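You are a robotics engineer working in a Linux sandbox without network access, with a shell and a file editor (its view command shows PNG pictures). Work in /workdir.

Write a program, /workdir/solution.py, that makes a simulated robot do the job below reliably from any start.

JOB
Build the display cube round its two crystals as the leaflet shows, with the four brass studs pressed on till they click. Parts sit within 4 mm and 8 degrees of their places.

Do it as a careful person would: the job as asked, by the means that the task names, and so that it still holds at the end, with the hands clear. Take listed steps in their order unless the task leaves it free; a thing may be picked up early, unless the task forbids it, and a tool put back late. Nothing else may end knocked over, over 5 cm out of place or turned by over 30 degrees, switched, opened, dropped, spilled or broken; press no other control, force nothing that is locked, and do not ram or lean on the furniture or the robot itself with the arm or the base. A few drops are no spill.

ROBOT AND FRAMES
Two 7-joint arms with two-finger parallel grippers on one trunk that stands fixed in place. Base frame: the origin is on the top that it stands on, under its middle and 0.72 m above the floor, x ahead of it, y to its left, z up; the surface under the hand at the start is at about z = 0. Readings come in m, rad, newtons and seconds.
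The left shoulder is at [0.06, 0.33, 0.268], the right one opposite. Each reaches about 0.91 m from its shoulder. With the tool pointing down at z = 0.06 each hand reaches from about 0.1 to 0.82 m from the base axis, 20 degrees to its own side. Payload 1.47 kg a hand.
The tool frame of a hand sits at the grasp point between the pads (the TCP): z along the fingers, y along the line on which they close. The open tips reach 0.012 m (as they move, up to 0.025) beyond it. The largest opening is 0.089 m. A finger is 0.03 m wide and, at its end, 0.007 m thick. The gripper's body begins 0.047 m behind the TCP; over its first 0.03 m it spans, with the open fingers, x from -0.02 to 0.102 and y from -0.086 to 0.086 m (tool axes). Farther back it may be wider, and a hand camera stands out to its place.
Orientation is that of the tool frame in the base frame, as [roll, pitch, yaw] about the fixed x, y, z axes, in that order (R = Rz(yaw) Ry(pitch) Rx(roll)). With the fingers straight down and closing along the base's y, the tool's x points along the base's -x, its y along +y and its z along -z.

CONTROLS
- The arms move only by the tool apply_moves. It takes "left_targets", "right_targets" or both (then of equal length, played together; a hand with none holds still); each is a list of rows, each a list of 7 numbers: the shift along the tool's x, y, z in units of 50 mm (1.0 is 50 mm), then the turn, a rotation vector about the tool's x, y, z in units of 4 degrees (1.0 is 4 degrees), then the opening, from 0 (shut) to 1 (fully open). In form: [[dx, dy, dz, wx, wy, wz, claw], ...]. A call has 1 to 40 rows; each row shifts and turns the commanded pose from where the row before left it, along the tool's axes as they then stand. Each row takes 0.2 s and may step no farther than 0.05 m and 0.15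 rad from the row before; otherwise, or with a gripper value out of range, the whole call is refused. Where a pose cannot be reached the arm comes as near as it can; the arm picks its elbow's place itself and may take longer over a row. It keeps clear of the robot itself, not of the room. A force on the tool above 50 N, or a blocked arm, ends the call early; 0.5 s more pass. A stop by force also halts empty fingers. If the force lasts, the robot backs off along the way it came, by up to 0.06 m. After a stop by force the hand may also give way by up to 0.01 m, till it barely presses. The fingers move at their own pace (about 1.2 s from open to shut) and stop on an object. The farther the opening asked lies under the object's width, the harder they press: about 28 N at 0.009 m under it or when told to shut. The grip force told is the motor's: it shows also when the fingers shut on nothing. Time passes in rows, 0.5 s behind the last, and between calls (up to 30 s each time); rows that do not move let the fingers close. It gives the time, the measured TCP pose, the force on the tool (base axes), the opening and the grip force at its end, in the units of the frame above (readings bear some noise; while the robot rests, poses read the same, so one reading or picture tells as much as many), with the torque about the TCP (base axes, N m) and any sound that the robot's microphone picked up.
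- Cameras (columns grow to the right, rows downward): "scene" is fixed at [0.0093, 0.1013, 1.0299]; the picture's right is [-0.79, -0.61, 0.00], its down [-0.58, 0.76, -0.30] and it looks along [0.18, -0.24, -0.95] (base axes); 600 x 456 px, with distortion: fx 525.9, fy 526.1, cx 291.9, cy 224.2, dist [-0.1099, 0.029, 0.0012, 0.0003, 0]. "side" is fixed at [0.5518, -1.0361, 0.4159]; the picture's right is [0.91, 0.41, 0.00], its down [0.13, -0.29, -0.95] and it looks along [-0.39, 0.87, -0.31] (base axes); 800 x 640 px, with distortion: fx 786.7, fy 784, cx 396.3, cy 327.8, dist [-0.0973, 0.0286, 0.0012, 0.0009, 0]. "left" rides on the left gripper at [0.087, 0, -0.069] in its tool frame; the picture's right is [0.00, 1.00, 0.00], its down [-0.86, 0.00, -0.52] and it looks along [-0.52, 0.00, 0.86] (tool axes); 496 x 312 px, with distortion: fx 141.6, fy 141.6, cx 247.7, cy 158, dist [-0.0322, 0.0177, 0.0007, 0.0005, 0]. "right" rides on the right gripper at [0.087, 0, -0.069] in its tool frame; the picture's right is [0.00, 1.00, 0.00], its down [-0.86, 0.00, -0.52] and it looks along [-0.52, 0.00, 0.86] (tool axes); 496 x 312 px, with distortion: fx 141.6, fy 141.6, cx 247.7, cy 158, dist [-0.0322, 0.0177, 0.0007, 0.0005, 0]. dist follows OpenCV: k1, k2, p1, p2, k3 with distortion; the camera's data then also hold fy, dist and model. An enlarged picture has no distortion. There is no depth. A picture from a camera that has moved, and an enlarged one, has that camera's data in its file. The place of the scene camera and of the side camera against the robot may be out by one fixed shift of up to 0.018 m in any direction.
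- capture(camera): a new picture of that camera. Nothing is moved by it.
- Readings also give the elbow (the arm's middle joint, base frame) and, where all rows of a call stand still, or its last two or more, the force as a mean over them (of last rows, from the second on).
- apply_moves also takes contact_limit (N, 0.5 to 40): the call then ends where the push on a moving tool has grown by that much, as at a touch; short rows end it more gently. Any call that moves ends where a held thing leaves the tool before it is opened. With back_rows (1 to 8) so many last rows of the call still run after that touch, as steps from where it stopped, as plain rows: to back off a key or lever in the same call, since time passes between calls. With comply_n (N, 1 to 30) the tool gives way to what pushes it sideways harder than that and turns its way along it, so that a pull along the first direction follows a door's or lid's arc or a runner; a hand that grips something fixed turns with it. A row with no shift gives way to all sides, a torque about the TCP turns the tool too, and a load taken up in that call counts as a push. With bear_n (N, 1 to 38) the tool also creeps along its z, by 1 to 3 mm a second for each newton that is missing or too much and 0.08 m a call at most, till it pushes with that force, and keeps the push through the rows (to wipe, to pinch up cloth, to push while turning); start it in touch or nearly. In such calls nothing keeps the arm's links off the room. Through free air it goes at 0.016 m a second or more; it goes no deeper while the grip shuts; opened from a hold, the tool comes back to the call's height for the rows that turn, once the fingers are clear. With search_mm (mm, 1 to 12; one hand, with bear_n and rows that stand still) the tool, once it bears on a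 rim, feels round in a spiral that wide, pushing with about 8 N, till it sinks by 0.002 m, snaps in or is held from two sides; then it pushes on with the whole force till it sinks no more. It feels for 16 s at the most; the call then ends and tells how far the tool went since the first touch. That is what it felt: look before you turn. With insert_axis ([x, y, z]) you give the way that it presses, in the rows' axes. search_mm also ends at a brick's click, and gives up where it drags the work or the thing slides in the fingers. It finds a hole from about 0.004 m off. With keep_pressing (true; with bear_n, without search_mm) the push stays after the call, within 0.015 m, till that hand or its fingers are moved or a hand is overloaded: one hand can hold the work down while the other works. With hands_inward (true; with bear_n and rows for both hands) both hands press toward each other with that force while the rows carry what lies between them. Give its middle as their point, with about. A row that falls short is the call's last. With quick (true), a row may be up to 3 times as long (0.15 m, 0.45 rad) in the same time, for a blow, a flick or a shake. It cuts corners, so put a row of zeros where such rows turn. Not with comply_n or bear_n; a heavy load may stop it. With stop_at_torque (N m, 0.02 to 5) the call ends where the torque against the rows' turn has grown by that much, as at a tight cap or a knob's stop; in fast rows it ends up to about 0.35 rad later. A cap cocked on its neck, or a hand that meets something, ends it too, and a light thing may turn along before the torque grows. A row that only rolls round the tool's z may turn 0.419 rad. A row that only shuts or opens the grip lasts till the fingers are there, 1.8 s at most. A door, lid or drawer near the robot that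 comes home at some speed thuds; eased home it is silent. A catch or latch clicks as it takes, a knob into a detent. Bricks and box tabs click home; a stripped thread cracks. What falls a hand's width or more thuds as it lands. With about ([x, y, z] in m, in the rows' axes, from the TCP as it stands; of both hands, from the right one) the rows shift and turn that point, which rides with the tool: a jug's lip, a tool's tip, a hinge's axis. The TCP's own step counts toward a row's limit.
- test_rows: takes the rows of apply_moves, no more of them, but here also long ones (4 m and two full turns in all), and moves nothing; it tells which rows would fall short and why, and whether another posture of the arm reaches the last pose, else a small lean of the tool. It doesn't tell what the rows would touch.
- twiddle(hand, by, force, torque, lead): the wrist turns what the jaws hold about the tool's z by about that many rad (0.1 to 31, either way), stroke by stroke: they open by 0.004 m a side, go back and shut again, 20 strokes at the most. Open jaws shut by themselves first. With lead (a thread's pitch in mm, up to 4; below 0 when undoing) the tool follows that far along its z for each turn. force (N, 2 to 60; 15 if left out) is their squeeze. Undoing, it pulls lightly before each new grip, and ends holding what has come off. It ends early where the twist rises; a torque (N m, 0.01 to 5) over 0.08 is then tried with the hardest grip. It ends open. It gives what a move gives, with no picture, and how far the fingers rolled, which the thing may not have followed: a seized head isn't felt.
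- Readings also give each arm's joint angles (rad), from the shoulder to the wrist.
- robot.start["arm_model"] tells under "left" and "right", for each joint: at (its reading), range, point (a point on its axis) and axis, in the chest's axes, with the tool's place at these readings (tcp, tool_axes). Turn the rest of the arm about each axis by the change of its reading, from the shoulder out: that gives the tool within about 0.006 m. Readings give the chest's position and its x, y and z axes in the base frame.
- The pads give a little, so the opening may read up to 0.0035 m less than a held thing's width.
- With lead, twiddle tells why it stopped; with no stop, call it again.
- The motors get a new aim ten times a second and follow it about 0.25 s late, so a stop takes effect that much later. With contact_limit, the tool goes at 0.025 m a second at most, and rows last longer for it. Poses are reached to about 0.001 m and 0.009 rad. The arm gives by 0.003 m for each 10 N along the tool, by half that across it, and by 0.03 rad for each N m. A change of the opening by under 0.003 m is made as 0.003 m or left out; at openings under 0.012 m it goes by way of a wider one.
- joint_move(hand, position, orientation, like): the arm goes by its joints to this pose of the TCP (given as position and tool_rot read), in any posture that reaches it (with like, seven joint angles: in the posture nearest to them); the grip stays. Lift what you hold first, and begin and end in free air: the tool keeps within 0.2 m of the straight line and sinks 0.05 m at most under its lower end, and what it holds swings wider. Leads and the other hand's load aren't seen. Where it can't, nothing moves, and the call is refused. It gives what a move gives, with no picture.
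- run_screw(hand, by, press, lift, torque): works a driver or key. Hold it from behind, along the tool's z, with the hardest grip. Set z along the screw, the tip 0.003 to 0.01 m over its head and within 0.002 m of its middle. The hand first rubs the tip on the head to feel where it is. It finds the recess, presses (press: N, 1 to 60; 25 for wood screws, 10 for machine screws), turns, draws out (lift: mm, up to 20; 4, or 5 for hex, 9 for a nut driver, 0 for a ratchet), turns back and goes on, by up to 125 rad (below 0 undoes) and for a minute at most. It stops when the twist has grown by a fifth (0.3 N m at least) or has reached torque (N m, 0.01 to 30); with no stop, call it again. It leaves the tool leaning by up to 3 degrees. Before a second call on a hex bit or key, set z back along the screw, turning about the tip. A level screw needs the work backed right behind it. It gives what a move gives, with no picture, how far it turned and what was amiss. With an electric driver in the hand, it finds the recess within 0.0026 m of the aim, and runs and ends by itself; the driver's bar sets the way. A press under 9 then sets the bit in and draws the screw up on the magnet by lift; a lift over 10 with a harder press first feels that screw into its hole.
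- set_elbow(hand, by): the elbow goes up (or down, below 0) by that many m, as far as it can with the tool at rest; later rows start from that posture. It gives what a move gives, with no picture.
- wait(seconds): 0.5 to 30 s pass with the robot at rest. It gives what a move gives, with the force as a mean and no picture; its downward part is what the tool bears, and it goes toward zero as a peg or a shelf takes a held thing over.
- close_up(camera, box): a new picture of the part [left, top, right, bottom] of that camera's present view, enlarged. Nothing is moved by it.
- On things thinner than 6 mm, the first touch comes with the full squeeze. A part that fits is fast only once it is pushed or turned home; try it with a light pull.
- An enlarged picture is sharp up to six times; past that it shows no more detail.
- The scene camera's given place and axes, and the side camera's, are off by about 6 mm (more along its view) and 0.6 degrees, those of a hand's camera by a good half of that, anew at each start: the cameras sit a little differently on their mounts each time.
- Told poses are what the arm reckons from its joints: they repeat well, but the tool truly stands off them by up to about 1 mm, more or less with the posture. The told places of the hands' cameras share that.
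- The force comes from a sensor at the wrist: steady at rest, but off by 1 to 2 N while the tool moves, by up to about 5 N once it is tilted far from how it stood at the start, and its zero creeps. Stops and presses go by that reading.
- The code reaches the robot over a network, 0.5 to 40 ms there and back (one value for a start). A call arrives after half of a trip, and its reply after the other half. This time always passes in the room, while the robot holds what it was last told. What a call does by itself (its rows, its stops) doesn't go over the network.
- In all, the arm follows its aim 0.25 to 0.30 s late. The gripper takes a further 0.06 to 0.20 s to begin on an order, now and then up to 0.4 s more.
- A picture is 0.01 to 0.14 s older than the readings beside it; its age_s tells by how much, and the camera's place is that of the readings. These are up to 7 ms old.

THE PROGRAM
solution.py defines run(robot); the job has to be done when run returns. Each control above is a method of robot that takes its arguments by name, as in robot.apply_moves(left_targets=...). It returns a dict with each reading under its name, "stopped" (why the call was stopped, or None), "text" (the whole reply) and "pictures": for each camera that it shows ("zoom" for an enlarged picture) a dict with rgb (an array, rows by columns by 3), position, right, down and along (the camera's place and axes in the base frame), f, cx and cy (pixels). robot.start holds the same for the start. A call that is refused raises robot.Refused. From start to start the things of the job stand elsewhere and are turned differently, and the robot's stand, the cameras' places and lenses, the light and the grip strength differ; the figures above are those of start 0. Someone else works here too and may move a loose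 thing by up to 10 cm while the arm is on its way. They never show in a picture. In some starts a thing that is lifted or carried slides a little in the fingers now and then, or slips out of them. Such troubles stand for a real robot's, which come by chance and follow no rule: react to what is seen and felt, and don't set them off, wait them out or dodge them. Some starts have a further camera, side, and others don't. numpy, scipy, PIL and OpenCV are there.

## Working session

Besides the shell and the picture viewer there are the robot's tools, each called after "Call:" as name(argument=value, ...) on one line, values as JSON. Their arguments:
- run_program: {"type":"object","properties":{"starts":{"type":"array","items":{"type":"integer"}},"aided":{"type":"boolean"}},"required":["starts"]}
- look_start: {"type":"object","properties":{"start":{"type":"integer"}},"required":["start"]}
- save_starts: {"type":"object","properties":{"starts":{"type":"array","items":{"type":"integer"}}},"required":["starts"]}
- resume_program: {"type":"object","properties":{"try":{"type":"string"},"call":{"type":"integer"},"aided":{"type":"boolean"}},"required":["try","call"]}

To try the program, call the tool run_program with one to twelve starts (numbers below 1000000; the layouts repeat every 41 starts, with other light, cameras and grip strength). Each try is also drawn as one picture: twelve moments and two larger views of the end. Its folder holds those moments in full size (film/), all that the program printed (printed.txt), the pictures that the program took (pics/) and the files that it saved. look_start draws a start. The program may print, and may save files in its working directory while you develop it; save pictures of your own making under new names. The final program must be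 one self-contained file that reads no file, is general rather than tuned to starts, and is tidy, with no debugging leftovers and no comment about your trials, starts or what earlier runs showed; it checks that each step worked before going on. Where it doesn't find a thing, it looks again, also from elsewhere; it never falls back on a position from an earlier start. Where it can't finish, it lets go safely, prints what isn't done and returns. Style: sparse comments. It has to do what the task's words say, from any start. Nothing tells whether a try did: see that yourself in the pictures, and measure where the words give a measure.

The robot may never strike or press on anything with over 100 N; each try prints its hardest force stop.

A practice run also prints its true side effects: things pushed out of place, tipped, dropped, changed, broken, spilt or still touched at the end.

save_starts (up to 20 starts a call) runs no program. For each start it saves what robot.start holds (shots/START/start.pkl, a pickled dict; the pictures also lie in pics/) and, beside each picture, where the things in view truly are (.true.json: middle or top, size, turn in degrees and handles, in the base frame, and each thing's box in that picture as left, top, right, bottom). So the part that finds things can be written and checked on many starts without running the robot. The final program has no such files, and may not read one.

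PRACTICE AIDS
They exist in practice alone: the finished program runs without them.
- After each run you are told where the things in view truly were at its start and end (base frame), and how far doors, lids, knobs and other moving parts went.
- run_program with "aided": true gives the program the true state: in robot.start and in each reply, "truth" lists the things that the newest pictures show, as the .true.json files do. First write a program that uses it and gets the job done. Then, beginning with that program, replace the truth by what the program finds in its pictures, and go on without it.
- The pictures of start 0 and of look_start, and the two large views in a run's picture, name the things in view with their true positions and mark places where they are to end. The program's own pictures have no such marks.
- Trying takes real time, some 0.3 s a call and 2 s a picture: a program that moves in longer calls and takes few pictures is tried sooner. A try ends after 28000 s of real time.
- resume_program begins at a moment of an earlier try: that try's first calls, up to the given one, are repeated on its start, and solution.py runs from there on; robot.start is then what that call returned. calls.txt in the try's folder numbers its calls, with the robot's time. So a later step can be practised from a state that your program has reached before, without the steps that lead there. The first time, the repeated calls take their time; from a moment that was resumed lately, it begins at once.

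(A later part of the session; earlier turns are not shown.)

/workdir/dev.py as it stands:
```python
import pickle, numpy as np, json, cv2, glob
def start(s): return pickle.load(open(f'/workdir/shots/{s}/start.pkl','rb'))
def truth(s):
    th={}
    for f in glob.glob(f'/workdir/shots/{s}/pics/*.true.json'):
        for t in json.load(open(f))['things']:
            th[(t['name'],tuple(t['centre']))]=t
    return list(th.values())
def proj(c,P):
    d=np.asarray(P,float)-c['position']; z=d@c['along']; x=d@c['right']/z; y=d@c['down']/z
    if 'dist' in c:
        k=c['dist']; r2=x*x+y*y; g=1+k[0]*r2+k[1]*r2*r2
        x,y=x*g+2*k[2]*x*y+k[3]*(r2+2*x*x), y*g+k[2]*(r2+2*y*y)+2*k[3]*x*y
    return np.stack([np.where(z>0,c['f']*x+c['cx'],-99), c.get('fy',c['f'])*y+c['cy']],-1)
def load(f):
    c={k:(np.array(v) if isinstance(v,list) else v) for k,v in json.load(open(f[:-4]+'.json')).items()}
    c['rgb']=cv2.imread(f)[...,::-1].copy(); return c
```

View /tmp/m1.png

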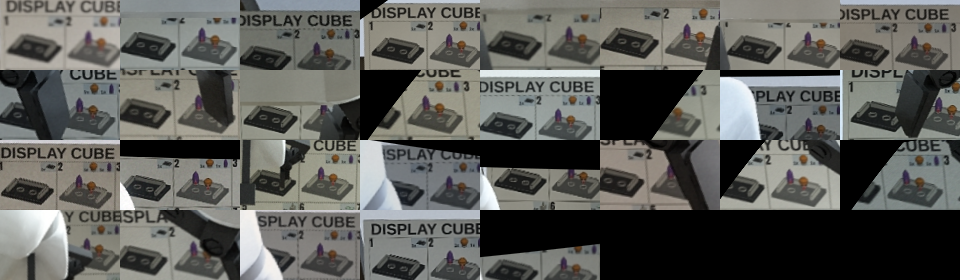

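View /tmp/m.png

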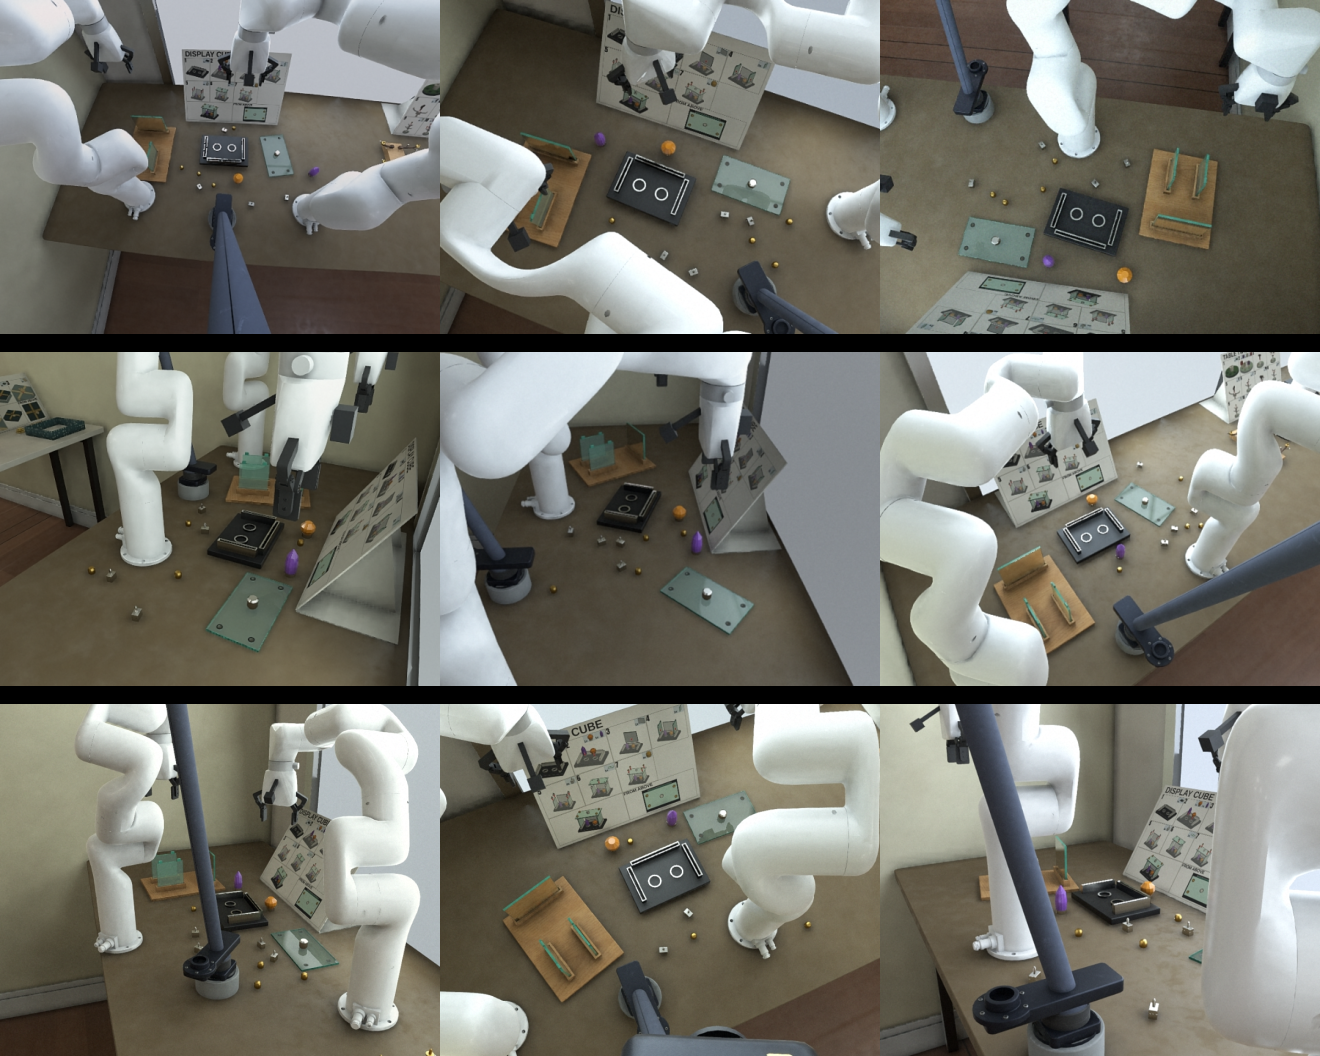

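```bash
cd /workdir; cat > /tmp/a.py <<'E'
import sys; sys.path.insert(0,'/workdir')
from dev import *
from scipy.spatial.transform import Rotation as Rot
np.set_printoptions(precision=4,suppress=True,linewidth=150)
def zero(m):
    P=np.array(m['point']);A=np.array(m['axis']);A/=np.linalg.norm(A,axis=1)[:,None];tcp=np.array(m['tcp']);ax=np.array(m['tool_axes'])
    for i in range(7):
        R=Rot.from_rotvec(-A[i]*m['at'][i]).as_matrix(); o=P[i].copy()
        P[i:]=(P[i:]-o)@R.T+o; A[i:]=A[i:]@R.T; tcp=R@(tcp-o)+o; ax=ax@R.T
    return P,A,tcp,ax
for s in (0,5,13):
  for h in('left','right'):
    P,A,t,ax=zero(start(s)['arm_model'][h]); print(s,h); print(np.hstack([P,A]),t,ax.ravel())
for s in range(40):
    d=start(s); print(s,d['left_position'],d['left_joint angles'],d['right_position'],d['right_joint angles'])
E
python3 /tmp/a.py
```

```text
0 left
[[ 0.06    0.33    0.      0.      0.     -1.    ]
 [ 0.06    0.33    0.      0.      1.     -0.    ]
 [ 0.06    0.33    0.293   0.      0.0001 -1.    ]
 [ 0.1125  0.33    0.293   0.0001  1.      0.0001]
 [ 0.035   0.33    0.6355  0.0001  0.0001 -1.    ]
 [ 0.035   0.33    0.6355  0.0001  1.      0.0001]
 [-0.041   0.3301  0.7324 -0.      0.0001 -1.    ]] [-0.041   0.33    0.8822] [-1.      0.0001 -0.     -0.0001 -1.     -0.      0.     -0.0001  1.    ]
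0 right
[[ 0.06   -0.33    0.      0.      0.      1.    ]
 [ 0.06   -0.33    0.      0.0001  1.      0.    ]
 [ 0.0601 -0.33    0.2931  0.     -0.      1.    ]
 [ 0.1125 -0.33    0.293   0.      1.     -0.    ]
 [ 0.035  -0.33    0.6355  0.      0.      1.    ]
 [ 0.035  -0.33    0.6355 -0.0001  1.      0.    ]
 [-0.041  -0.33    0.7325  0.     -0.0001  1.    ]] [-0.041  -0.3299  0.8823] [-1.     -0.      0.      0.     -1.     -0.0001  0.     -0.0001  1.    ]
5 left
[[ 0.06    0.33    0.      0.      0.     -1.    ]
 [ 0.06    0.33    0.     -0.0001  1.      0.    ]
 [ 0.06    0.33    0.293   0.0001 -0.     -1.    ]
 [ 0.1125  0.33    0.293  -0.      1.     -0.    ]
 [ 0.0349  0.3301  0.6355 -0.     -0.     -1.    ]
 [ 0.0349  0.3301  0.6355 -0.0002  1.     -0.    ]
 [-0.0411  0.33    0.7325 -0.0001  0.     -1.    ]] [-0.0411  0.3299  0.8823] [-1.     -0.0002  0.0001  0.0002 -1.     -0.      0.0001 -0.      1.    ]
5 right
[[ 0.06   -0.33    0.      0.      0.      1.    ]
 [ 0.06   -0.33    0.      0.      1.     -0.    ]
 [ 0.06   -0.33    0.2931 -0.0001  0.      1.    ]
 [ 0.1124 -0.33    0.293  -0.      1.      0.    ]
 [ 0.0349 -0.33    0.6356  0.     -0.      1.    ]
 [ 0.0349 -0.33    0.6356  0.0001  1.      0.    ]
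 [-0.0411 -0.3299  0.7325  0.      0.      1.    ]] [-0.041  -0.3299  0.8823] [-1.      0.0001  0.     -0.0001 -1.      0.      0.      0.      1.    ]
13 left
[[ 0.06    0.33    0.      0.      0.     -1.    ]
 [ 0.06    0.33    0.     -0.0001  1.     -0.    ]
 [ 0.06    0.33    0.293   0.0001 -0.     -1.    ]
 [ 0.1125  0.33    0.293   0.      1.     -0.    ]
 [ 0.0349  0.33    0.6354  0.0002  0.     -1.    ]
 [ 0.0349  0.33    0.6354  0.0001  1.     -0.    ]
 [-0.0412  0.33    0.7324  0.0002 -0.     -1.    ]] [-0.0412  0.3301  0.8822] [-1.      0.0001 -0.0002 -0.0001 -1.      0.     -0.0002  0.      1.    ]
13 right
[[ 0.06   -0.33    0.      0.      0.      1.    ]
 [ 0.06   -0.33    0.     -0.      1.     -0.    ]
 [ 0.06   -0.33    0.2931  0.0001 -0.      1.    ]
 [ 0.1125 -0.33    0.293  -0.      1.      0.    ]
 [ 0.035  -0.33    0.6355 -0.0001  0.      1.    ]
 [ 0.035  -0.33    0.6355 -0.      1.     -0.    ]
 [-0.041  -0.33    0.7325 -0.      0.0001  1.    ]] [-0.041  -0.3299  0.8823] [-1.      0.     -0.     -0.     -1.      0.0001 -0.      0.0001  1.    ]
0 [0.39, 0.027, 0.3288] [-0.595, 0.941, 2.002, 1.799, -0.848, 1.766, -1.724] [0.2144, -0.6996, 0.3219] [-1.136, -0.267, -0.033, 2.047, -0.009, 1.361, 1.974]
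1 [0.4442, 0.4617, 0.2816] [-0.777, -0.264, 0.4, 2.136, 0.106, 1.251, 2.719] [0.3866, -0.0633, 0.302] [0.658, -0.194, 0.024, 2.035, 0.005, 1.3, -2.461]
2 [0.3907, -0.0309, 0.2923] [0.752, 0.037, 0.079, 1.813, -0.003, 1.293, -2.309] [0.3653, -0.3892, 0.3086] [-0.892, -0.684, 0.506, 2.318, 0.316, 1.452, 2.618]
3 [0.3346, 0.4942, 0.3081] [-0.717, -0.552, 0.138, 2.311, 0.073, 1.377, 2.527] [0.388, 0.0537, 0.2815] [0.794, 0.089, 0.072, 1.78, -0.007, 1.271, -2.274]
4 [0.3469, 0.448, 0.352] [-0.806, -0.599, 0.291, 2.197, 0.164, 1.524, 2.571] [0.3882, 0.0533, 0.2883] [0.785, 0.087, 0.082, 1.763, -0.009, 1.292, -2.272]
5 [0.3624, 0.4071, 0.3106] [-0.785, -0.634, 0.398, 2.316, 0.234, 1.424, 2.646] [0.4627, 0.0194, 0.3249] [0.559, 0.19, 0.178, 1.534, -0.035, 1.419, -2.403]
6 [0.3902, 0.0274, 0.323] [-0.602, 0.948, 1.997, 1.817, -0.852, 1.752, -1.721] [0.2322, -0.6909, 0.2745] [-1.712, -0.304, 0.52, 2.175, 0.159, 1.237, 1.878]
7 [0.426, 0.1805, 0.2638] [0.675, -0.279, -0.258, 2.217, -0.075, 1.197, -2.688] [0.3791, -0.0964, 0.3099] [0.86, -0.291, -0.197, 2.098, -0.058, 1.328, -2.457]
8 [0.4624, 0.0251, 0.2465] [0.386, 0.108, 0.276, 1.862, -0.031, 1.175, -2.47] [0.4673, -0.3953, 0.2529] [-1.042, -0.305, 0.799, 2.182, 0.234, 1.185, 2.787]
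9 [0.4548, 0.086, 0.2737] [0.499, -0.044, 0.054, 1.958, 0.002, 1.227, -2.59] [0.4142, -0.2625, 0.3161] [1.499, -0.82, -0.894, 2.136, -0.607, 1.593, -2.361]
10 [0.3922, 0.2456, 0.2959] [0.623, -0.489, -0.302, 2.285, -0.145, 1.33, -2.752] [0.4297, -0.1718, 0.2795] [1.438, -0.431, -0.88, 2.145, -0.34, 1.299, -2.442]
11 [0.4473, 0.4938, 0.2491] [-0.62, -0.18, 0.206, 2.169, 0.04, 1.148, 2.707] [0.4585, 0.063, 0.2478] [0.709, 0.293, 0.082, 1.611, -0.024, 1.237, -2.346]
12 [0.4494, 0.4118, 0.2801] [-0.646, -0.295, 0.389, 2.169, 0.117, 1.248, 2.833] [0.3901, -0.0372, 0.3063] [0.654, -0.129, 0.066, 1.958, 0.009, 1.312, -2.423]
13 [0.3592, 0.3682, 0.351] [-0.915, -0.724, 0.513, 2.206, 0.332, 1.593, 2.632] [0.5112, 0.0427, 0.2737] [0.518, 0.391, 0.223, 1.407, -0.087, 1.353, -2.398]
14 [0.4266, 0.1788, 0.2603] [0.675, -0.272, -0.257, 2.22, -0.073, 1.187, -2.686] [0.4352, -0.1585, 0.2839] [1.449, -0.374, -0.881, 2.103, -0.298, 1.295, -2.456]
15 [0.0682, 0.7305, 0.2698] [-1.546, -0.257, -0.005, 2.187, -0.002, 1.211, 1.592] [0.4628, 0.0058, 0.2483] [0.517, 0.173, 0.194, 1.775, -0.037, 1.197, -2.421]
16 [0.3865, 0.2541, 0.3] [1.213, -0.716, -0.723, 2.271, -0.45, 1.461, -2.463] [0.3853, -0.0706, 0.3244] [0.689, -0.215, -0.014, 1.991, -0.003, 1.367, -2.464]
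17 [0.3818, 0.0853, 0.329] [0.834, -0.257, -0.161, 2.014, -0.042, 1.381, -2.454] [0.4169, -0.2692, 0.2704] [1.484, -0.859, -0.963, 2.25, -0.67, 1.496, -2.353]
18 [0.068, 0.7302, 0.3516] [-1.517, -0.262, -0.028, 1.958, -0.007, 1.445, 1.599] [0.3832, 0.078, 0.3143] [0.836, 0.141, 0.07, 1.621, -0.01, 1.377, -2.236]
19 [0.421, 0.1917, 0.2907] [0.675, -0.323, -0.269, 2.176, -0.087, 1.279, -2.697] [0.405, -0.2237, 0.2734] [1.349, -0.644, -0.833, 2.272, -0.471, 1.361, -2.409]
20 [0.3878, -0.0569, 0.3313] [0.791, 0.096, 0.082, 1.63, -0.009, 1.414, -2.265] [0.1863, -0.7099, 0.2989] [-1.211, -0.265, -0.033, 2.112, -0.009, 1.295, 1.901]
21 [0.4606, -0.044, 0.2224] [0.616, 0.269, 0.152, 1.721, -0.042, 1.155, -2.36] [0.4406, -0.4774, 0.2739] [-1.229, -0.333, 0.757, 2.147, 0.239, 1.25, 2.564]
22 [0.3718, 0.1224, 0.2977] [1.047, -0.384, -0.389, 2.19, -0.147, 1.312, -2.417] [0.3474, -0.1809, 0.3387] [1.066, -0.593, -0.424, 2.204, -0.234, 1.491, -2.414]
23 [0.5193, 0.3229, 0.2639] [1.314, 1.1, -1.937, 1.911, 0.998, 1.719, 2.405] [0.3829, -0.0814, 0.2999] [0.782, -0.243, -0.112, 2.087, -0.028, 1.297, -2.461]
24 [0.4279, 0.4771, 0.2844] [-0.483, -0.278, 0.091, 2.162, 0.026, 1.255, 2.74] [0.4625, 0.0083, 0.3157] [0.531, 0.164, 0.187, 1.592, -0.031, 1.389, -2.421]
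25 [0.5708, 0.3189, 0.2538] [1.974, -0.894, -1.443, 1.754, -0.883, 1.553, -2.515] [0.3653, -0.1437, 0.3215] [1.079, -0.463, -0.421, 2.173, -0.187, 1.398, -2.41]
26 [0.3985, 0.5017, 0.3377] [-0.559, -0.337, 0.073, 2.065, 0.024, 1.412, 2.648] [0.4631, 0.0014, 0.3022] [0.508, 0.15, 0.197, 1.649, -0.03, 1.347, -2.431]
27 [0.462, 0.0292, 0.3348] [0.415, 0.084, 0.239, 1.639, -0.021, 1.422, -2.484] [0.4393, -0.4588, 0.3] [-1.229, -0.389, 0.763, 2.101, 0.274, 1.337, 2.571]
28 [0.3862, 0.2546, 0.3384] [0.602, -0.511, -0.281, 2.182, -0.14, 1.456, -2.772] [0.38, -0.0955, 0.3003] [0.859, -0.284, -0.199, 2.121, -0.058, 1.3, -2.457]
29 [0.3466, 0.1821, 0.3518] [0.915, -0.559, -0.314, 2.168, -0.164, 1.51, -2.487] [0.43, -0.1704, 0.2818] [1.44, -0.426, -0.878, 2.136, -0.337, 1.306, -2.442]
30 [0.4765, 0.4184, 0.2462] [-1.471, -0.405, 1.121, 2.142, 0.387, 1.213, 2.613] [0.385, -0.0711, 0.2998] [0.714, -0.216, -0.038, 2.063, -0.009, 1.293, -2.463]
31 [0.3534, 0.2989, 0.3453] [0.983, -0.791, -0.555, 2.236, -0.384, 1.611, -2.587] [0.3846, -0.0755, 0.3181] [0.747, -0.229, -0.073, 2.023, -0.017, 1.344, -2.461]
32 [0.4253, 0.4796, 0.3011] [-1.196, -0.384, 0.682, 2.117, 0.244, 1.333, 2.532] [0.4572, 0.0724, 0.2526] [0.733, 0.312, 0.07, 1.573, -0.023, 1.258, -2.335]
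33 [0.3703, 0.1276, 0.3439] [1.065, -0.4, -0.387, 2.068, -0.15, 1.447, -2.419] [0.4156, -0.2038, 0.26] [1.393, -0.56, -0.874, 2.262, -0.438, 1.29, -2.412]
34 [0.3701, 0.1265, 0.3167] [1.066, -0.405, -0.398, 2.149, -0.157, 1.37, -2.412] [0.3586, -0.1581, 0.3171] [1.072, -0.515, -0.426, 2.218, -0.209, 1.401, -2.409]
35 [0.4491, 0.1092, 0.2768] [0.583, -0.099, -0.063, 2.011, -0.009, 1.232, -2.621] [0.3848, -0.2575, 0.3523] [1.304, -0.745, -0.71, 2.119, -0.461, 1.625, -2.428]
36 [0.414, 0.5143, 0.3519] [-0.935, -0.291, 0.382, 1.962, 0.108, 1.452, 2.562] [0.4602, 0.0488, 0.2725] [0.693, 0.255, 0.075, 1.593, -0.019, 1.295, -2.37]
37 [0.4475, 0.1171, 0.2845] [0.716, -0.124, -0.201, 2.011, -0.028, 1.253, -2.616] [0.3914, -0.2462, 0.3413] [1.319, -0.712, -0.733, 2.133, -0.454, 1.578, -2.426]
38 [0.4073, 0.3425, 0.3435] [1.302, -0.873, -0.834, 2.091, -0.613, 1.695, -2.546] [0.5051, -0.0585, 0.2639] [0.084, 0.173, 0.503, 1.751, -0.087, 1.241, -2.531]
39 [0.3941, 0.2428, 0.3269] [0.62, -0.478, -0.283, 2.19, -0.131, 1.412, -2.756] [0.446, -0.1248, 0.261] [0.731, -0.131, -0.23, 2.086, -0.033, 1.185, -2.625]
```

```bash
cd /workdir; cat > /tmp/carve.py <<'E'
import sys; sys.path.insert(0,'/workdir')
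from dev import *; from mos import mos
from scipy.spatial.transform import Rotation as Rot
from scipy.optimize import least_squares
PT=np.array([[0,0,0],[0,0,0],[0,0,.293],[.0525,0,.293],[-.025,0,.6355],[-.025,0,.6355],[-.101,0,.7325]])
AX=np.array([[0,0,1.],[0,1,0]]*4)[:7]
def frames(q,sh):
    R=np.eye(3);t=np.array(sh,float);out=[(R,t)]
    for i in range(7):
        Ri=Rot.from_rotvec(AX[i]*q[i]).as_matrix(); t=t+R@(PT[i]-Ri@PT[i]); R=R@Ri; out.append((R,t))
    return out
boxes={0:([-.1,-.1,-.268],[.1,.1,-.08]),1:([-.08,-.11,-.14],[.08,.11,.08]),2:([-.08,-.1,-.07],[.08,.13,.22]),3:([-.07,-.11,.15],[.13,.11,.36]),4:([-.1,-.13,.22],[.13,.13,.5]),5:([-.1,-.11,.42],[.05,.11,.7]),6:([-.17,-.1,.56],[.04,.1,.74]),7:([-.24,-.11,.69],[.0,.11,.91])}
st=.004
G={k:np.stack(np.meshgrid(*[np.arange(a,b,st) for a,b in zip(*v)],indexing='ij'),-1) for k,v in boxes.items()}
N={k:np.zeros(g.shape[:3]) for k,g in G.items()};E={k:np.zeros(g.shape[:3]) for k,g in G.items()}
for s in range(40):
    d=start(s)
    for cn in('scene','side'):
        c=dict(d['pictures'][cn]); T=[t for t in json.load(open(f'shots/{s}/pics/000_{cn}.true.json'))['things'] if t['name'] in('brass stud','chrome clip','squat crystal','tall crystal')]
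        if len(T)>=4:
            X=np.array([t['centre'] for t in T]);U=np.array([[(t['box'][0]+t['box'][2])/2,(t['box'][1]+t['box'][3])/2] for t in T])
            def cam(x):
                R=Rot.from_rotvec(x[3:]).as_matrix(); e=dict(c); e['position']=c['position']+x[:3]
                for k in('right','down','along'): e[k]=R@c[k]
                return e
            x=least_squares(lambda x:np.r_[(proj(cam(x),X)-U).ravel(),x[:3]/.006,x[3:]/.01],np.zeros(6),loss='soft_l1').x; c=cam(x)
        im=cv2.GaussianBlur(c['rgb'],(0,0),.8).astype(float)
        g=im.sum(2); w=im[g>np.percentile(g,90)].mean(0); im=im/w
        sat=1-im[...,2]/(im[...,:2].max(2)+1e-3)
        na=sat>.17
        for h,sg,y in(('left',np.array([-1,1,-1,1,-1,1,-1]),.33),('right',1,-.33)):
            F=frames(np.array(d[h+'_joint angles'])*sg,[.06,y,.268])
            for k in G:
                uv=np.round(proj(c,G[k]@F[k][0].T+F[k][1])).astype(int)
                dd=(G[k]@F[k][0].T+F[k][1]-c['position']); ok=(dd@c['along']>.6*np.linalg.norm(dd,axis=-1))
                ok&=(uv[...,0]>=0)&(uv[...,1]>=0)&(uv[...,0]<na.shape[1])&(uv[...,1]<na.shape[0])
                N[k]+=ok; E[k][ok]+=na[uv[ok][:,1],uv[ok][:,0]]
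pickle.dump((G,N,E),open('/workdir/carve.pkl','wb'))
E
time python3 /tmp/carve.py; cat > /tmp/show.py <<'E'
import sys; sys.path.insert(0,'/workdir')
from dev import *
G,N,E=pickle.load(open('/workdir/carve.pkl','rb'))
M=np.zeros((1300,1300,3),np.uint8)
cols=[(255,255,255),(255,80,80),(80,255,80),(80,80,255),(255,255,0),(255,0,255),(0,255,255),(255,160,60)]
for k in G:
    P=G[k][(E[k]/(N[k]+1)<.03)&(N[k]>15)]
    L=np.zeros_like(M)
    for a,o in((0,250+(k%2)*0),(1,650+(k%2)*300)):
        for p in P: 
            u=int(o+p[a]*1000);v=int(950-p[2]*1000); L[v-2:v+2,u-2:u+2]=cols[k]
    M=cv2.add(M,L//2)
for z in np.arange(-.25,.95,.05):
    v=int(950-z*1000); M[v]=90; cv2.putText(M,'%.2f'%z,(0,v),0,.4,(255,255,255))
for o in(250,650,950):
    for x in range(-150,151,50): M[:,o+x]=140 if x==0 else 70
cv2.imwrite('/tmp/m.png',M[:1230,:1130])
E
python3 /tmp/show.py
```

```text
Traceback (most recent call last):
  File "/tmp/carve.py", line 21, in <module>
    X=np.array([t['centre'] for t in T]);U=np.array([[(t['box'][0]+t['box'][2])/2,(t['box'][1]+t['box'][3])/2] for t in T])
                                                       ~^^^^^^^
KeyError: 'box'

real	0m1.168s
user	0m1.036s
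sys	0m0.249s
Traceback (most recent call last):
  File "/tmp/show.py", line 3, in <module>
    G,N,E=pickle.load(open('/workdir/carve.pkl','rb'))
                      ~~~~^^^^^^^^^^^^^^^^^^^^^^^^^^^
FileNotFoundError: [Errno 2] No such file or directory: '/workdir/carve.pkl'
```

View /tmp/m.png

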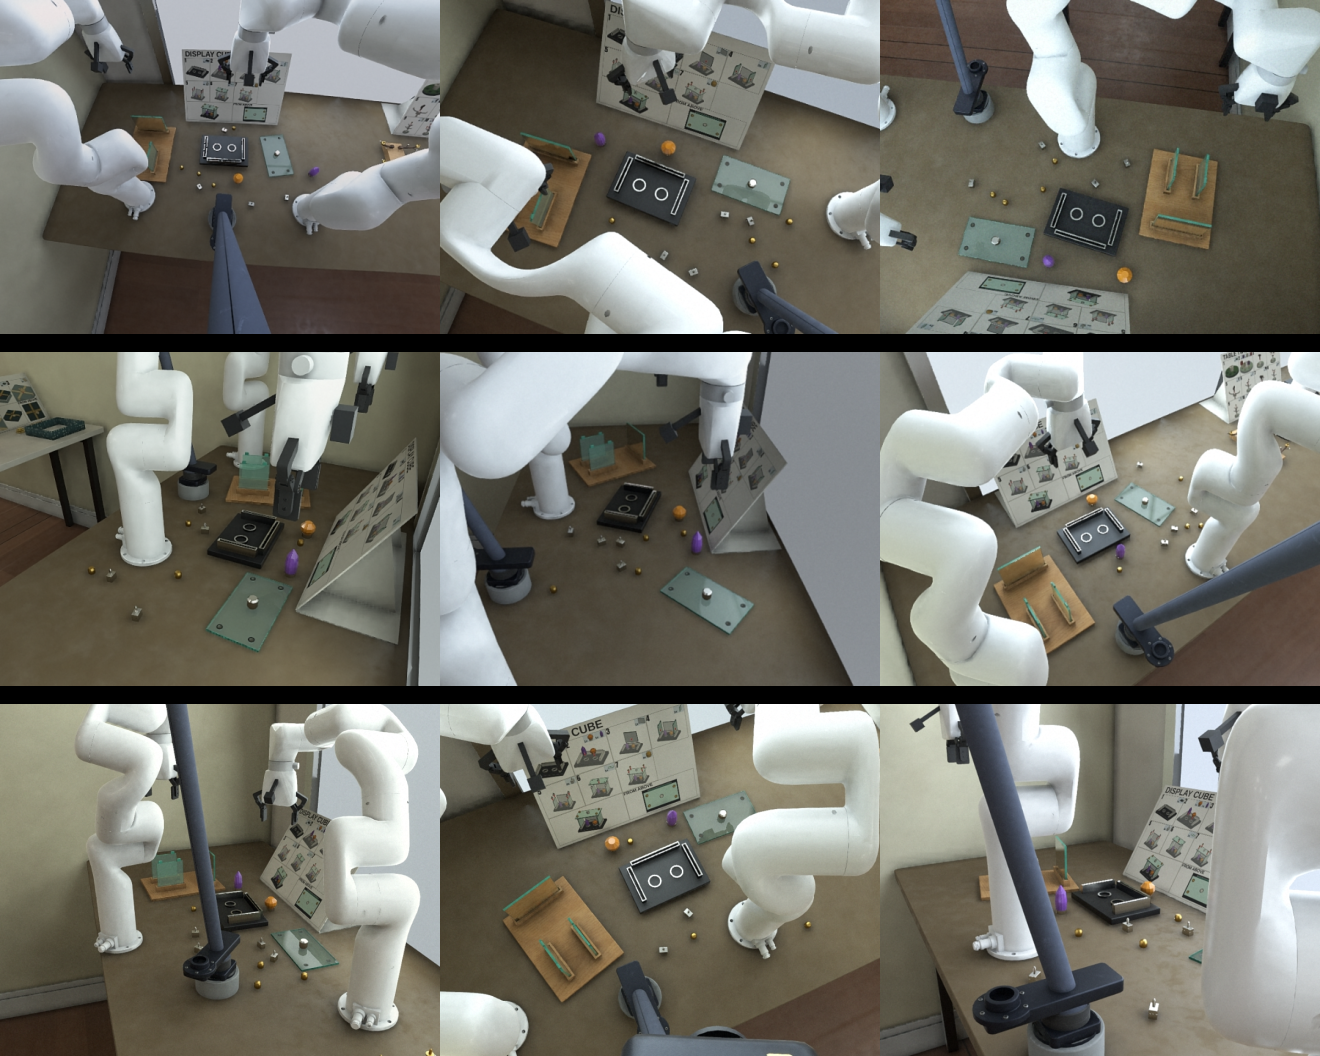

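```bash
cd /workdir; sed -i "s/if t\['name'\] in('brass/if 'box' in t and t['name'] in('brass/" /tmp/carve.py; time python3 /tmp/carve.py && python3 /tmp/show.py
```

```text
real	0m20.408s
user	0m20.147s
sys	0m0.450s
```

View /tmp/m.png

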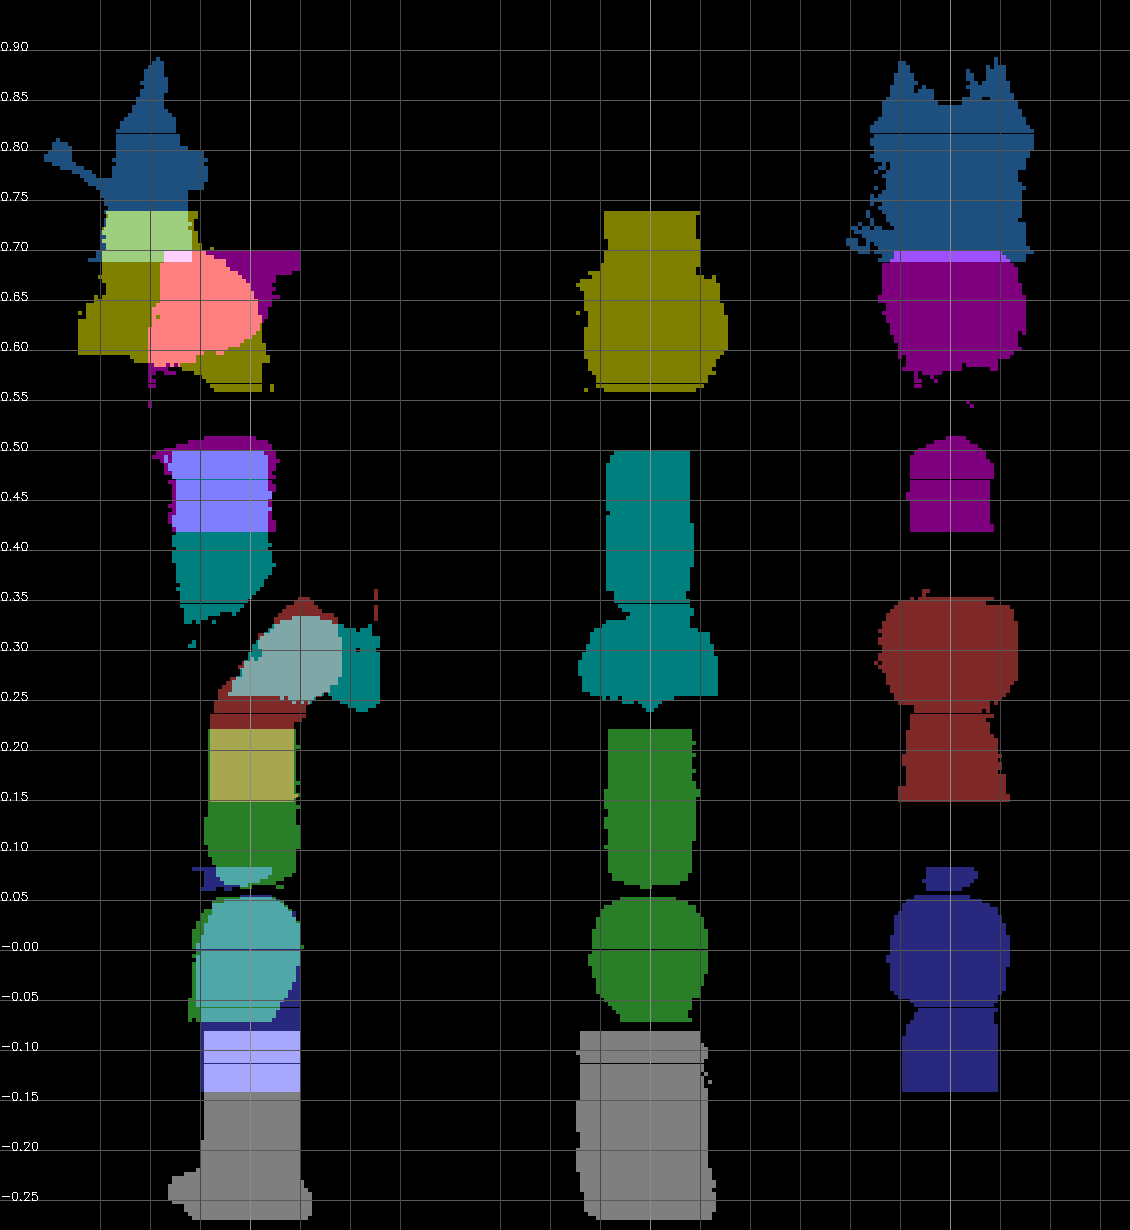

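```bash
cd /workdir; python3 - <<'E'
s=open('/tmp/carve.py').read()
s=s.replace("G[k]@F[k][0].T","(G[k]*([1,-1,1] if h=='left' else 1))@F[k][0].T")
s=s.replace("2:([-.08,-.1,-.07],[.08,.13,.22])","2:([-.08,-.15,-.07],[.08,.15,.22])").replace("4:([-.1,-.13,.22],[.13,.13,.5]),5:([-.1,-.11,.42],[.05,.11,.7])","4:([-.1,-.15,.22],[.13,.15,.5]),5:([-.1,-.13,.42],[.05,.13,.7])")
open('/tmp/carve.py','w').write(s)
E
python3 /tmp/carve.py && python3 /tmp/show.py
```

```text
(no output)
```

View /tmp/m.png

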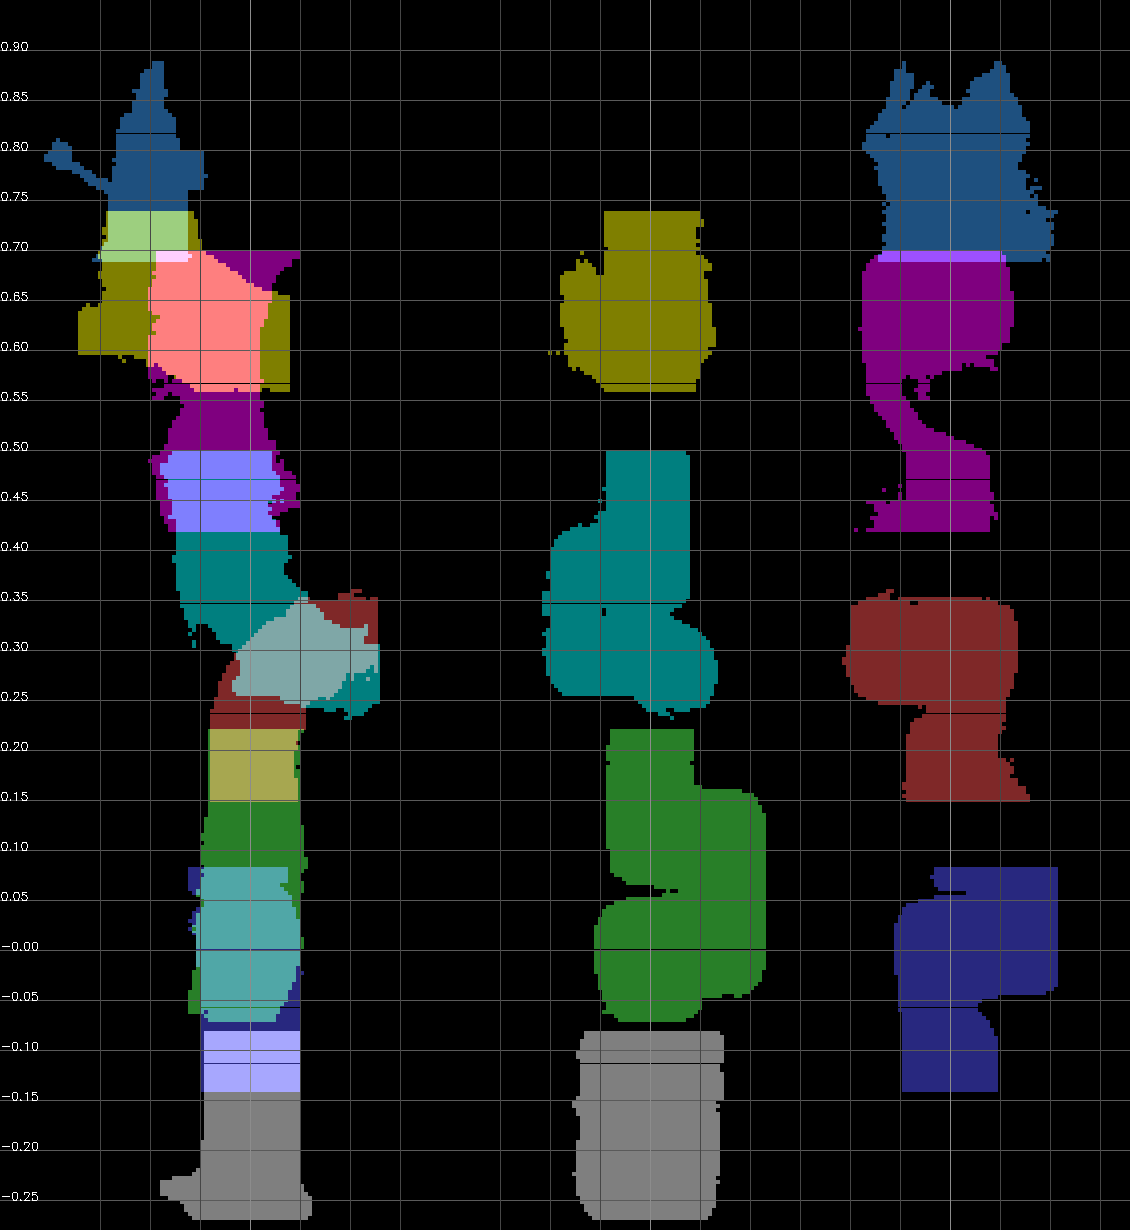

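```bash
mkdir -p /workdir/src; cd /workdir; cat > src/a_kin.py <<'E'
"""Builds the display cube: crystals, mirror, side panes, clips, top pane, studs."""
import cv2
import numpy as np
from scipy.optimize import least_squares
from scipy.spatial.transform import Rotation

# ---------------------------------------------------------------- geometry

HANDS = ("left", "right")
UP = np.array([0.0, 0.0, 1.0])


class Trouble(Exception):
    """A step that could not be done as planned."""


def vec(*v):
    return np.array(v, float)


def norm(v):
    return np.linalg.norm(v, axis=-1)


def rot(v):
    return Rotation.from_rotvec(v).as_matrix()


def rotvec(R):
    return Rotation.from_matrix(R).as_rotvec()


def rz(a):
    return rot([0, 0, a])


def wrap(a, period=2 * np.pi):
    return (a + period / 2) % period - period / 2


def frame(p=(0, 0, 0), R=None):
    T = np.eye(4)
    T[:3, 3] = p
    if R is not None:
        T[:3, :3] = R
    return T


def flat(x, y, yaw=0.0, z=0.0):
    return frame((x, y, z), rz(yaw))


def inv(T):
    return frame(-T[:3, :3].T @ T[:3, 3], T[:3, :3].T)


def put(T, points):
    return np.asarray(points, float) @ T[:3, :3].T + T[:3, 3]


def moved(T, d):
    return frame(T[:3, 3] + d, T[:3, :3])


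def nudge(x):
    return frame(x[:3], rot(x[3:6]))


def yaw_of(T):
    return np.arctan2(T[1, 0], T[0, 0])


def lean_of(T):
    return np.arccos(np.clip(T[2, 2], -1, 1))


def down(yaw, tilt=0.0):
    """Fingers down, camera looking toward yaw; a tilt above 0 raises the camera and turns it downward."""
    return rz(yaw) @ np.diag([-1.0, 1.0, -1.0]) @ rot([0, tilt, 0])


# ---------------------------------------------------------------- arm model

# The right arm with all joints at zero, from its shoulder; the left arm is its mirror image.
JOINT_AT = vec([0, 0, 0], [0, 0, 0], [0, 0, .293], [.0525, 0, .293], [-.025, 0, .6355], [-.025, 0, .6355],
               [-.101, 0, .7325])
TOOL_ZERO = frame((-.101, 0, .8823), np.diag([-1.0, -1.0, 1.0]))
LINK_BALLS = vec(  # link, x, y, z, radius
    [1, 0, 0, -.08, .049], [1, 0, -.005, 0, .055],
    [2, 0, .07, 0, .053], [2, 0, .07, .057, .051], [2, 0, .07, .115, .053], [2, 0, .01, .11, .05],
    [2, 0, 0, .17, .047],
    [3, .008, .005, .235, .047], [3, .05, .022, .293, .053],
    [4, .05, -.06, .293, .053], [4, .012, -.06, .337, .049], [4, -.022, -.06, .378, .052],
    [4, -.025, 0, .38, .048], [4, -.025, 0, .43, .045],
    [5, -.025, 0, .477, .046], [5, -.025, -.04, .525, .042], [5, -.025, -.055, .578, .04],
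    [5, -.025, -.052, .635, .046],
    [6, -.025, .012, .635, .05], [6, -.065, .01, .635, .048], [6, -.101, 0, .632, .05],
    [6, -.101, 0, .69, .046], [6, -.158, 0, .62, .024])
LINK = LINK_BALLS[:, 0].astype(int)


class Kinematics:
    def __init__(self, hand, start):
        model = start["arm_model"][hand]
        self.shoulder = np.round(vec(*model["point"][0]) + start["chest position"], 3)
        self.mirror = vec(1, -1 if hand == "left" else 1, 1)
        self.low, self.high = np.array(model["range"]).T

    def chain(self, q):
        """Turn and shift of every link for many postures, in the unmirrored shoulder frame."""
        n = len(q)
        R, t = np.tile(np.eye(3), (n, 1, 1)), np.zeros((n, 3))
        Rs, ts = [R], [t]
        cos, sin = np.cos(q), np.sin(q)
        for j in range(7):
            a, b = (2, 0) if j % 2 else (0, 1)
            new = R.copy()
            c, s = cos[:, j, None], sin[:, j, None]
            new[:, :, a] = c * R[:, :, a] + s * R[:, :, b]
            new[:, :, b] = c * R[:, :, b] - s * R[:, :, a]
            t = t + (R - new) @ JOINT_AT[j]
            R = new
            Rs.append(R)
            ts.append(t)
        return np.stack(Rs, 1), np.stack(ts, 1)

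    def tools(self, R, t):
        m = self.mirror
        T = np.tile(np.eye(4), (len(R), 1, 1))
        T[:, :3, :3] = (R[:, 7] @ TOOL_ZERO[:3, :3]) * np.outer(m, m)
        T[:, :3, 3] = (R[:, 7] @ TOOL_ZERO[:3, 3] + t[:, 7]) * m + self.shoulder
        return T

    def fk(self, q):
        T = self.tools(*self.chain(np.atleast_2d(q)))
        return T if np.ndim(q) > 1 else T[0]

    def balls(self, q):
        R, t = self.chain(np.atleast_2d(q))
        c = np.einsum("nkij,kj->nki", R[:, LINK], LINK_BALLS[:, 1:4]) + t[:, LINK]
        return c * self.mirror + self.shoulder, self.tools(R, t)

    def ik(self, goals, seeds, steps=40, slack=0.06):
        """Damped least squares from each seed to its goal; gives the postures and which arrived."""
        m = self.mirror
        q = np.array(seeds, float).reshape(-1, 7)
        goals = np.broadcast_to(goals, (len(q), 4, 4))
        gR = goals[:, :3, :3] * np.outer(m, m) @ TOOL_ZERO[:3, :3]
        gp = (goals[:, :3, 3] - self.shoulder) * m
        done = np.zeros(len(q), bool)
        for _ in range(steps):
            k = np.flatnonzero(~done)
            R, t = self.chain(q[k])
            p = R[:, 7] @ TOOL_ZERO[:3, 3] + t[:, 7]
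            e = np.hstack([gp[k] - p, .3 * rotvec(gR[k] @ R[:, 7].transpose(0, 2, 1))])
            size = norm(e)
            done[k] = size < 5e-5
            if done.all():
                break
            axes = np.stack([R[:, j, :, 1 if j % 2 else 2] for j in range(7)], 1)
            at = np.einsum("nkij,kj->nki", R[:, :7], JOINT_AT) + t[:, :7]
            J = np.concatenate([np.cross(axes, p[:, None] - at), .3 * axes], 2)
            pull = np.einsum("nji,ni->nj", J, e)
            J[((q[k] <= self.low + slack) & (pull < 0)) | ((q[k] >= self.high - slack) & (pull > 0))] = 0
            H = J.transpose(0, 2, 1) @ J + (1e-5 + .1 * size ** 2)[:, None, None] * np.eye(6)
            dq = (J @ np.linalg.solve(H, e[..., None]))[..., 0]
            dq *= np.minimum(1, .6 / (np.abs(dq).max(1) + 1e-9))[:, None]
            q[k] = np.clip(q[k] + dq, self.low + slack, self.high - slack)
        return q, done
E
cat > src/t1.py <<'E'

def run(robot):
    np.set_printoptions(precision=4,suppress=True,linewidth=150)
    K={h:Kinematics(h,robot.start) for h in HANDS}; S=[robot.start]
    def pose(h): return frame(S[0][h+'_position'],Rotation.from_euler('xyz',S[0][h+'_tool_rot']).as_matrix())
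    def Q(h): return vec(*S[0][h+'_joint angles'])
    def rep(h,T,q):
        P=pose(h); F=K[h].fk(Q(h))
        print(' t',S[0]['time'],'err',(P[:3,3]-T[:3,3])*1e3,rotvec(P[:3,:3]@T[:3,:3].T),'dq',Q(h)-q,'fk',(F[:3,3]-P[:3,3])*1e3,S[0]['stopped'],S[0][h+'_finger_gap'])
    def jm(h,T,seed):
        q,ok=K[h].ik(T,seed); print('jm',q[0],ok)
        try: S[0]=robot.joint_move(hand=h,position=list(T[:3,3]),orientation=list(Rotation.from_matrix(T[:3,:3]).as_euler('xyz')),like=list(q[0]))
        except robot.Refused as e: print('refused',e)
        rep(h,T,q[0])
    def go(h,T,claw=1):
        P=pose(h); w=rotvec(P[:3,:3].T@T[:3,:3]); d=T[:3,3]-P[:3,3]
        n=int(max(norm(d)/.04,norm(w)/.13))+1; rows=[];Rc=P[:3,:3]; q=Q(h)
        for i in range(n):
            rows.append([*(Rc.T@d/n/.05),*(w/n/np.radians(4)),claw]); Rc=Rc@rot(w/n); q=K[h].ik(frame(P[:3,3]+d*(i+1)/n,Rc),q)[0][0]
        S[0]=robot.apply_moves(**{h+'_targets':rows}); print('go'); rep(h,T,q)
    sp=robot.start['pictures']['side']
    def zoom(P,half):
        c=sp; d=np.array(P)-c['position']; z=d@c['along']; x=d@c['right']/z; y=d@c['down']/z
        k=c['dist']; r2=x*x+y*y; g=1+k[0]*r2+k[1]*r2*r2
        u=c['f']*x*g+c['cx']; v=c['fy']*y*g+c['cy']; w=half*c['f']/z
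        robot.close_up(camera='side',box=[u-w,v-w*.8,u+w,v+w*.8]); print('POSE',pose('right').tolist(),S[0]['right_finger_gap'])
    zoom([0,0,.08],.14)
    a=np.arctan2(.87,-.39)
    p=vec(.36,-.6,.19)
    h='right'
    tilt=0
    R=rot(np.array([np.sin(a),-np.cos(a),0])*-.35)
    jm(h,frame(p,R@down(a-np.pi)),[-.7,0,0,2,0,1.3,-2]); print(S[0]['text'])
    go(h,frame(p,R@down(a-np.pi))); zoom(p+[0,0,.05],.13)
    go(h,frame(p,R@down(a-np.pi)),.4); zoom(p+[0,0,.05],.13)
    go(h,frame(p,R@down(a-np.pi)),.1); zoom(p+[0,0,.05],.13)
    go(h,frame(p,R@down(a-np.pi/2)),.1); zoom(p+[0,0,.05],.13)
    jm(h,frame([.4,-.4,.3],down(0)),[0,0,0,2,0,1.3,-2])
    jm(h,frame([.4,-.4,.3],down(0)),[0.8,0,-.8,2,0,1.3,-2])
    jm(h,frame([.4,-.4,.3],down(1)),[0.8,0,-.8,2,0,1.3,-2])
    go(h,frame([.4,-.4,.2],down(1)))
    go(h,frame([.401,-.4,.2],down(1)))
    go(h,frame([.401,-.4,.2],down(1)))
    go(h,frame([.3,-.3,.2],down(1,.3)))
    go(h,frame([.3,-.3,.1],down(1,.3)))
    jm(h,frame([.3,-.3,.25],down(1,.3)),Q(h))
    jm(h,frame([.3,-.3,.255],down(1,.3)),Q(h))
    jm(h,frame([.3,-.3,.255],down(1-3,.3)),[0,0,0,2,0,1.3,1])
    jm('left',frame([.39,.027,.33],down(0)),[.75,0,0,1.8,0,1.3,-2.3])
E
cat src/a_kin.py src/t1.py > solution.py
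```

```text
(no output)
```

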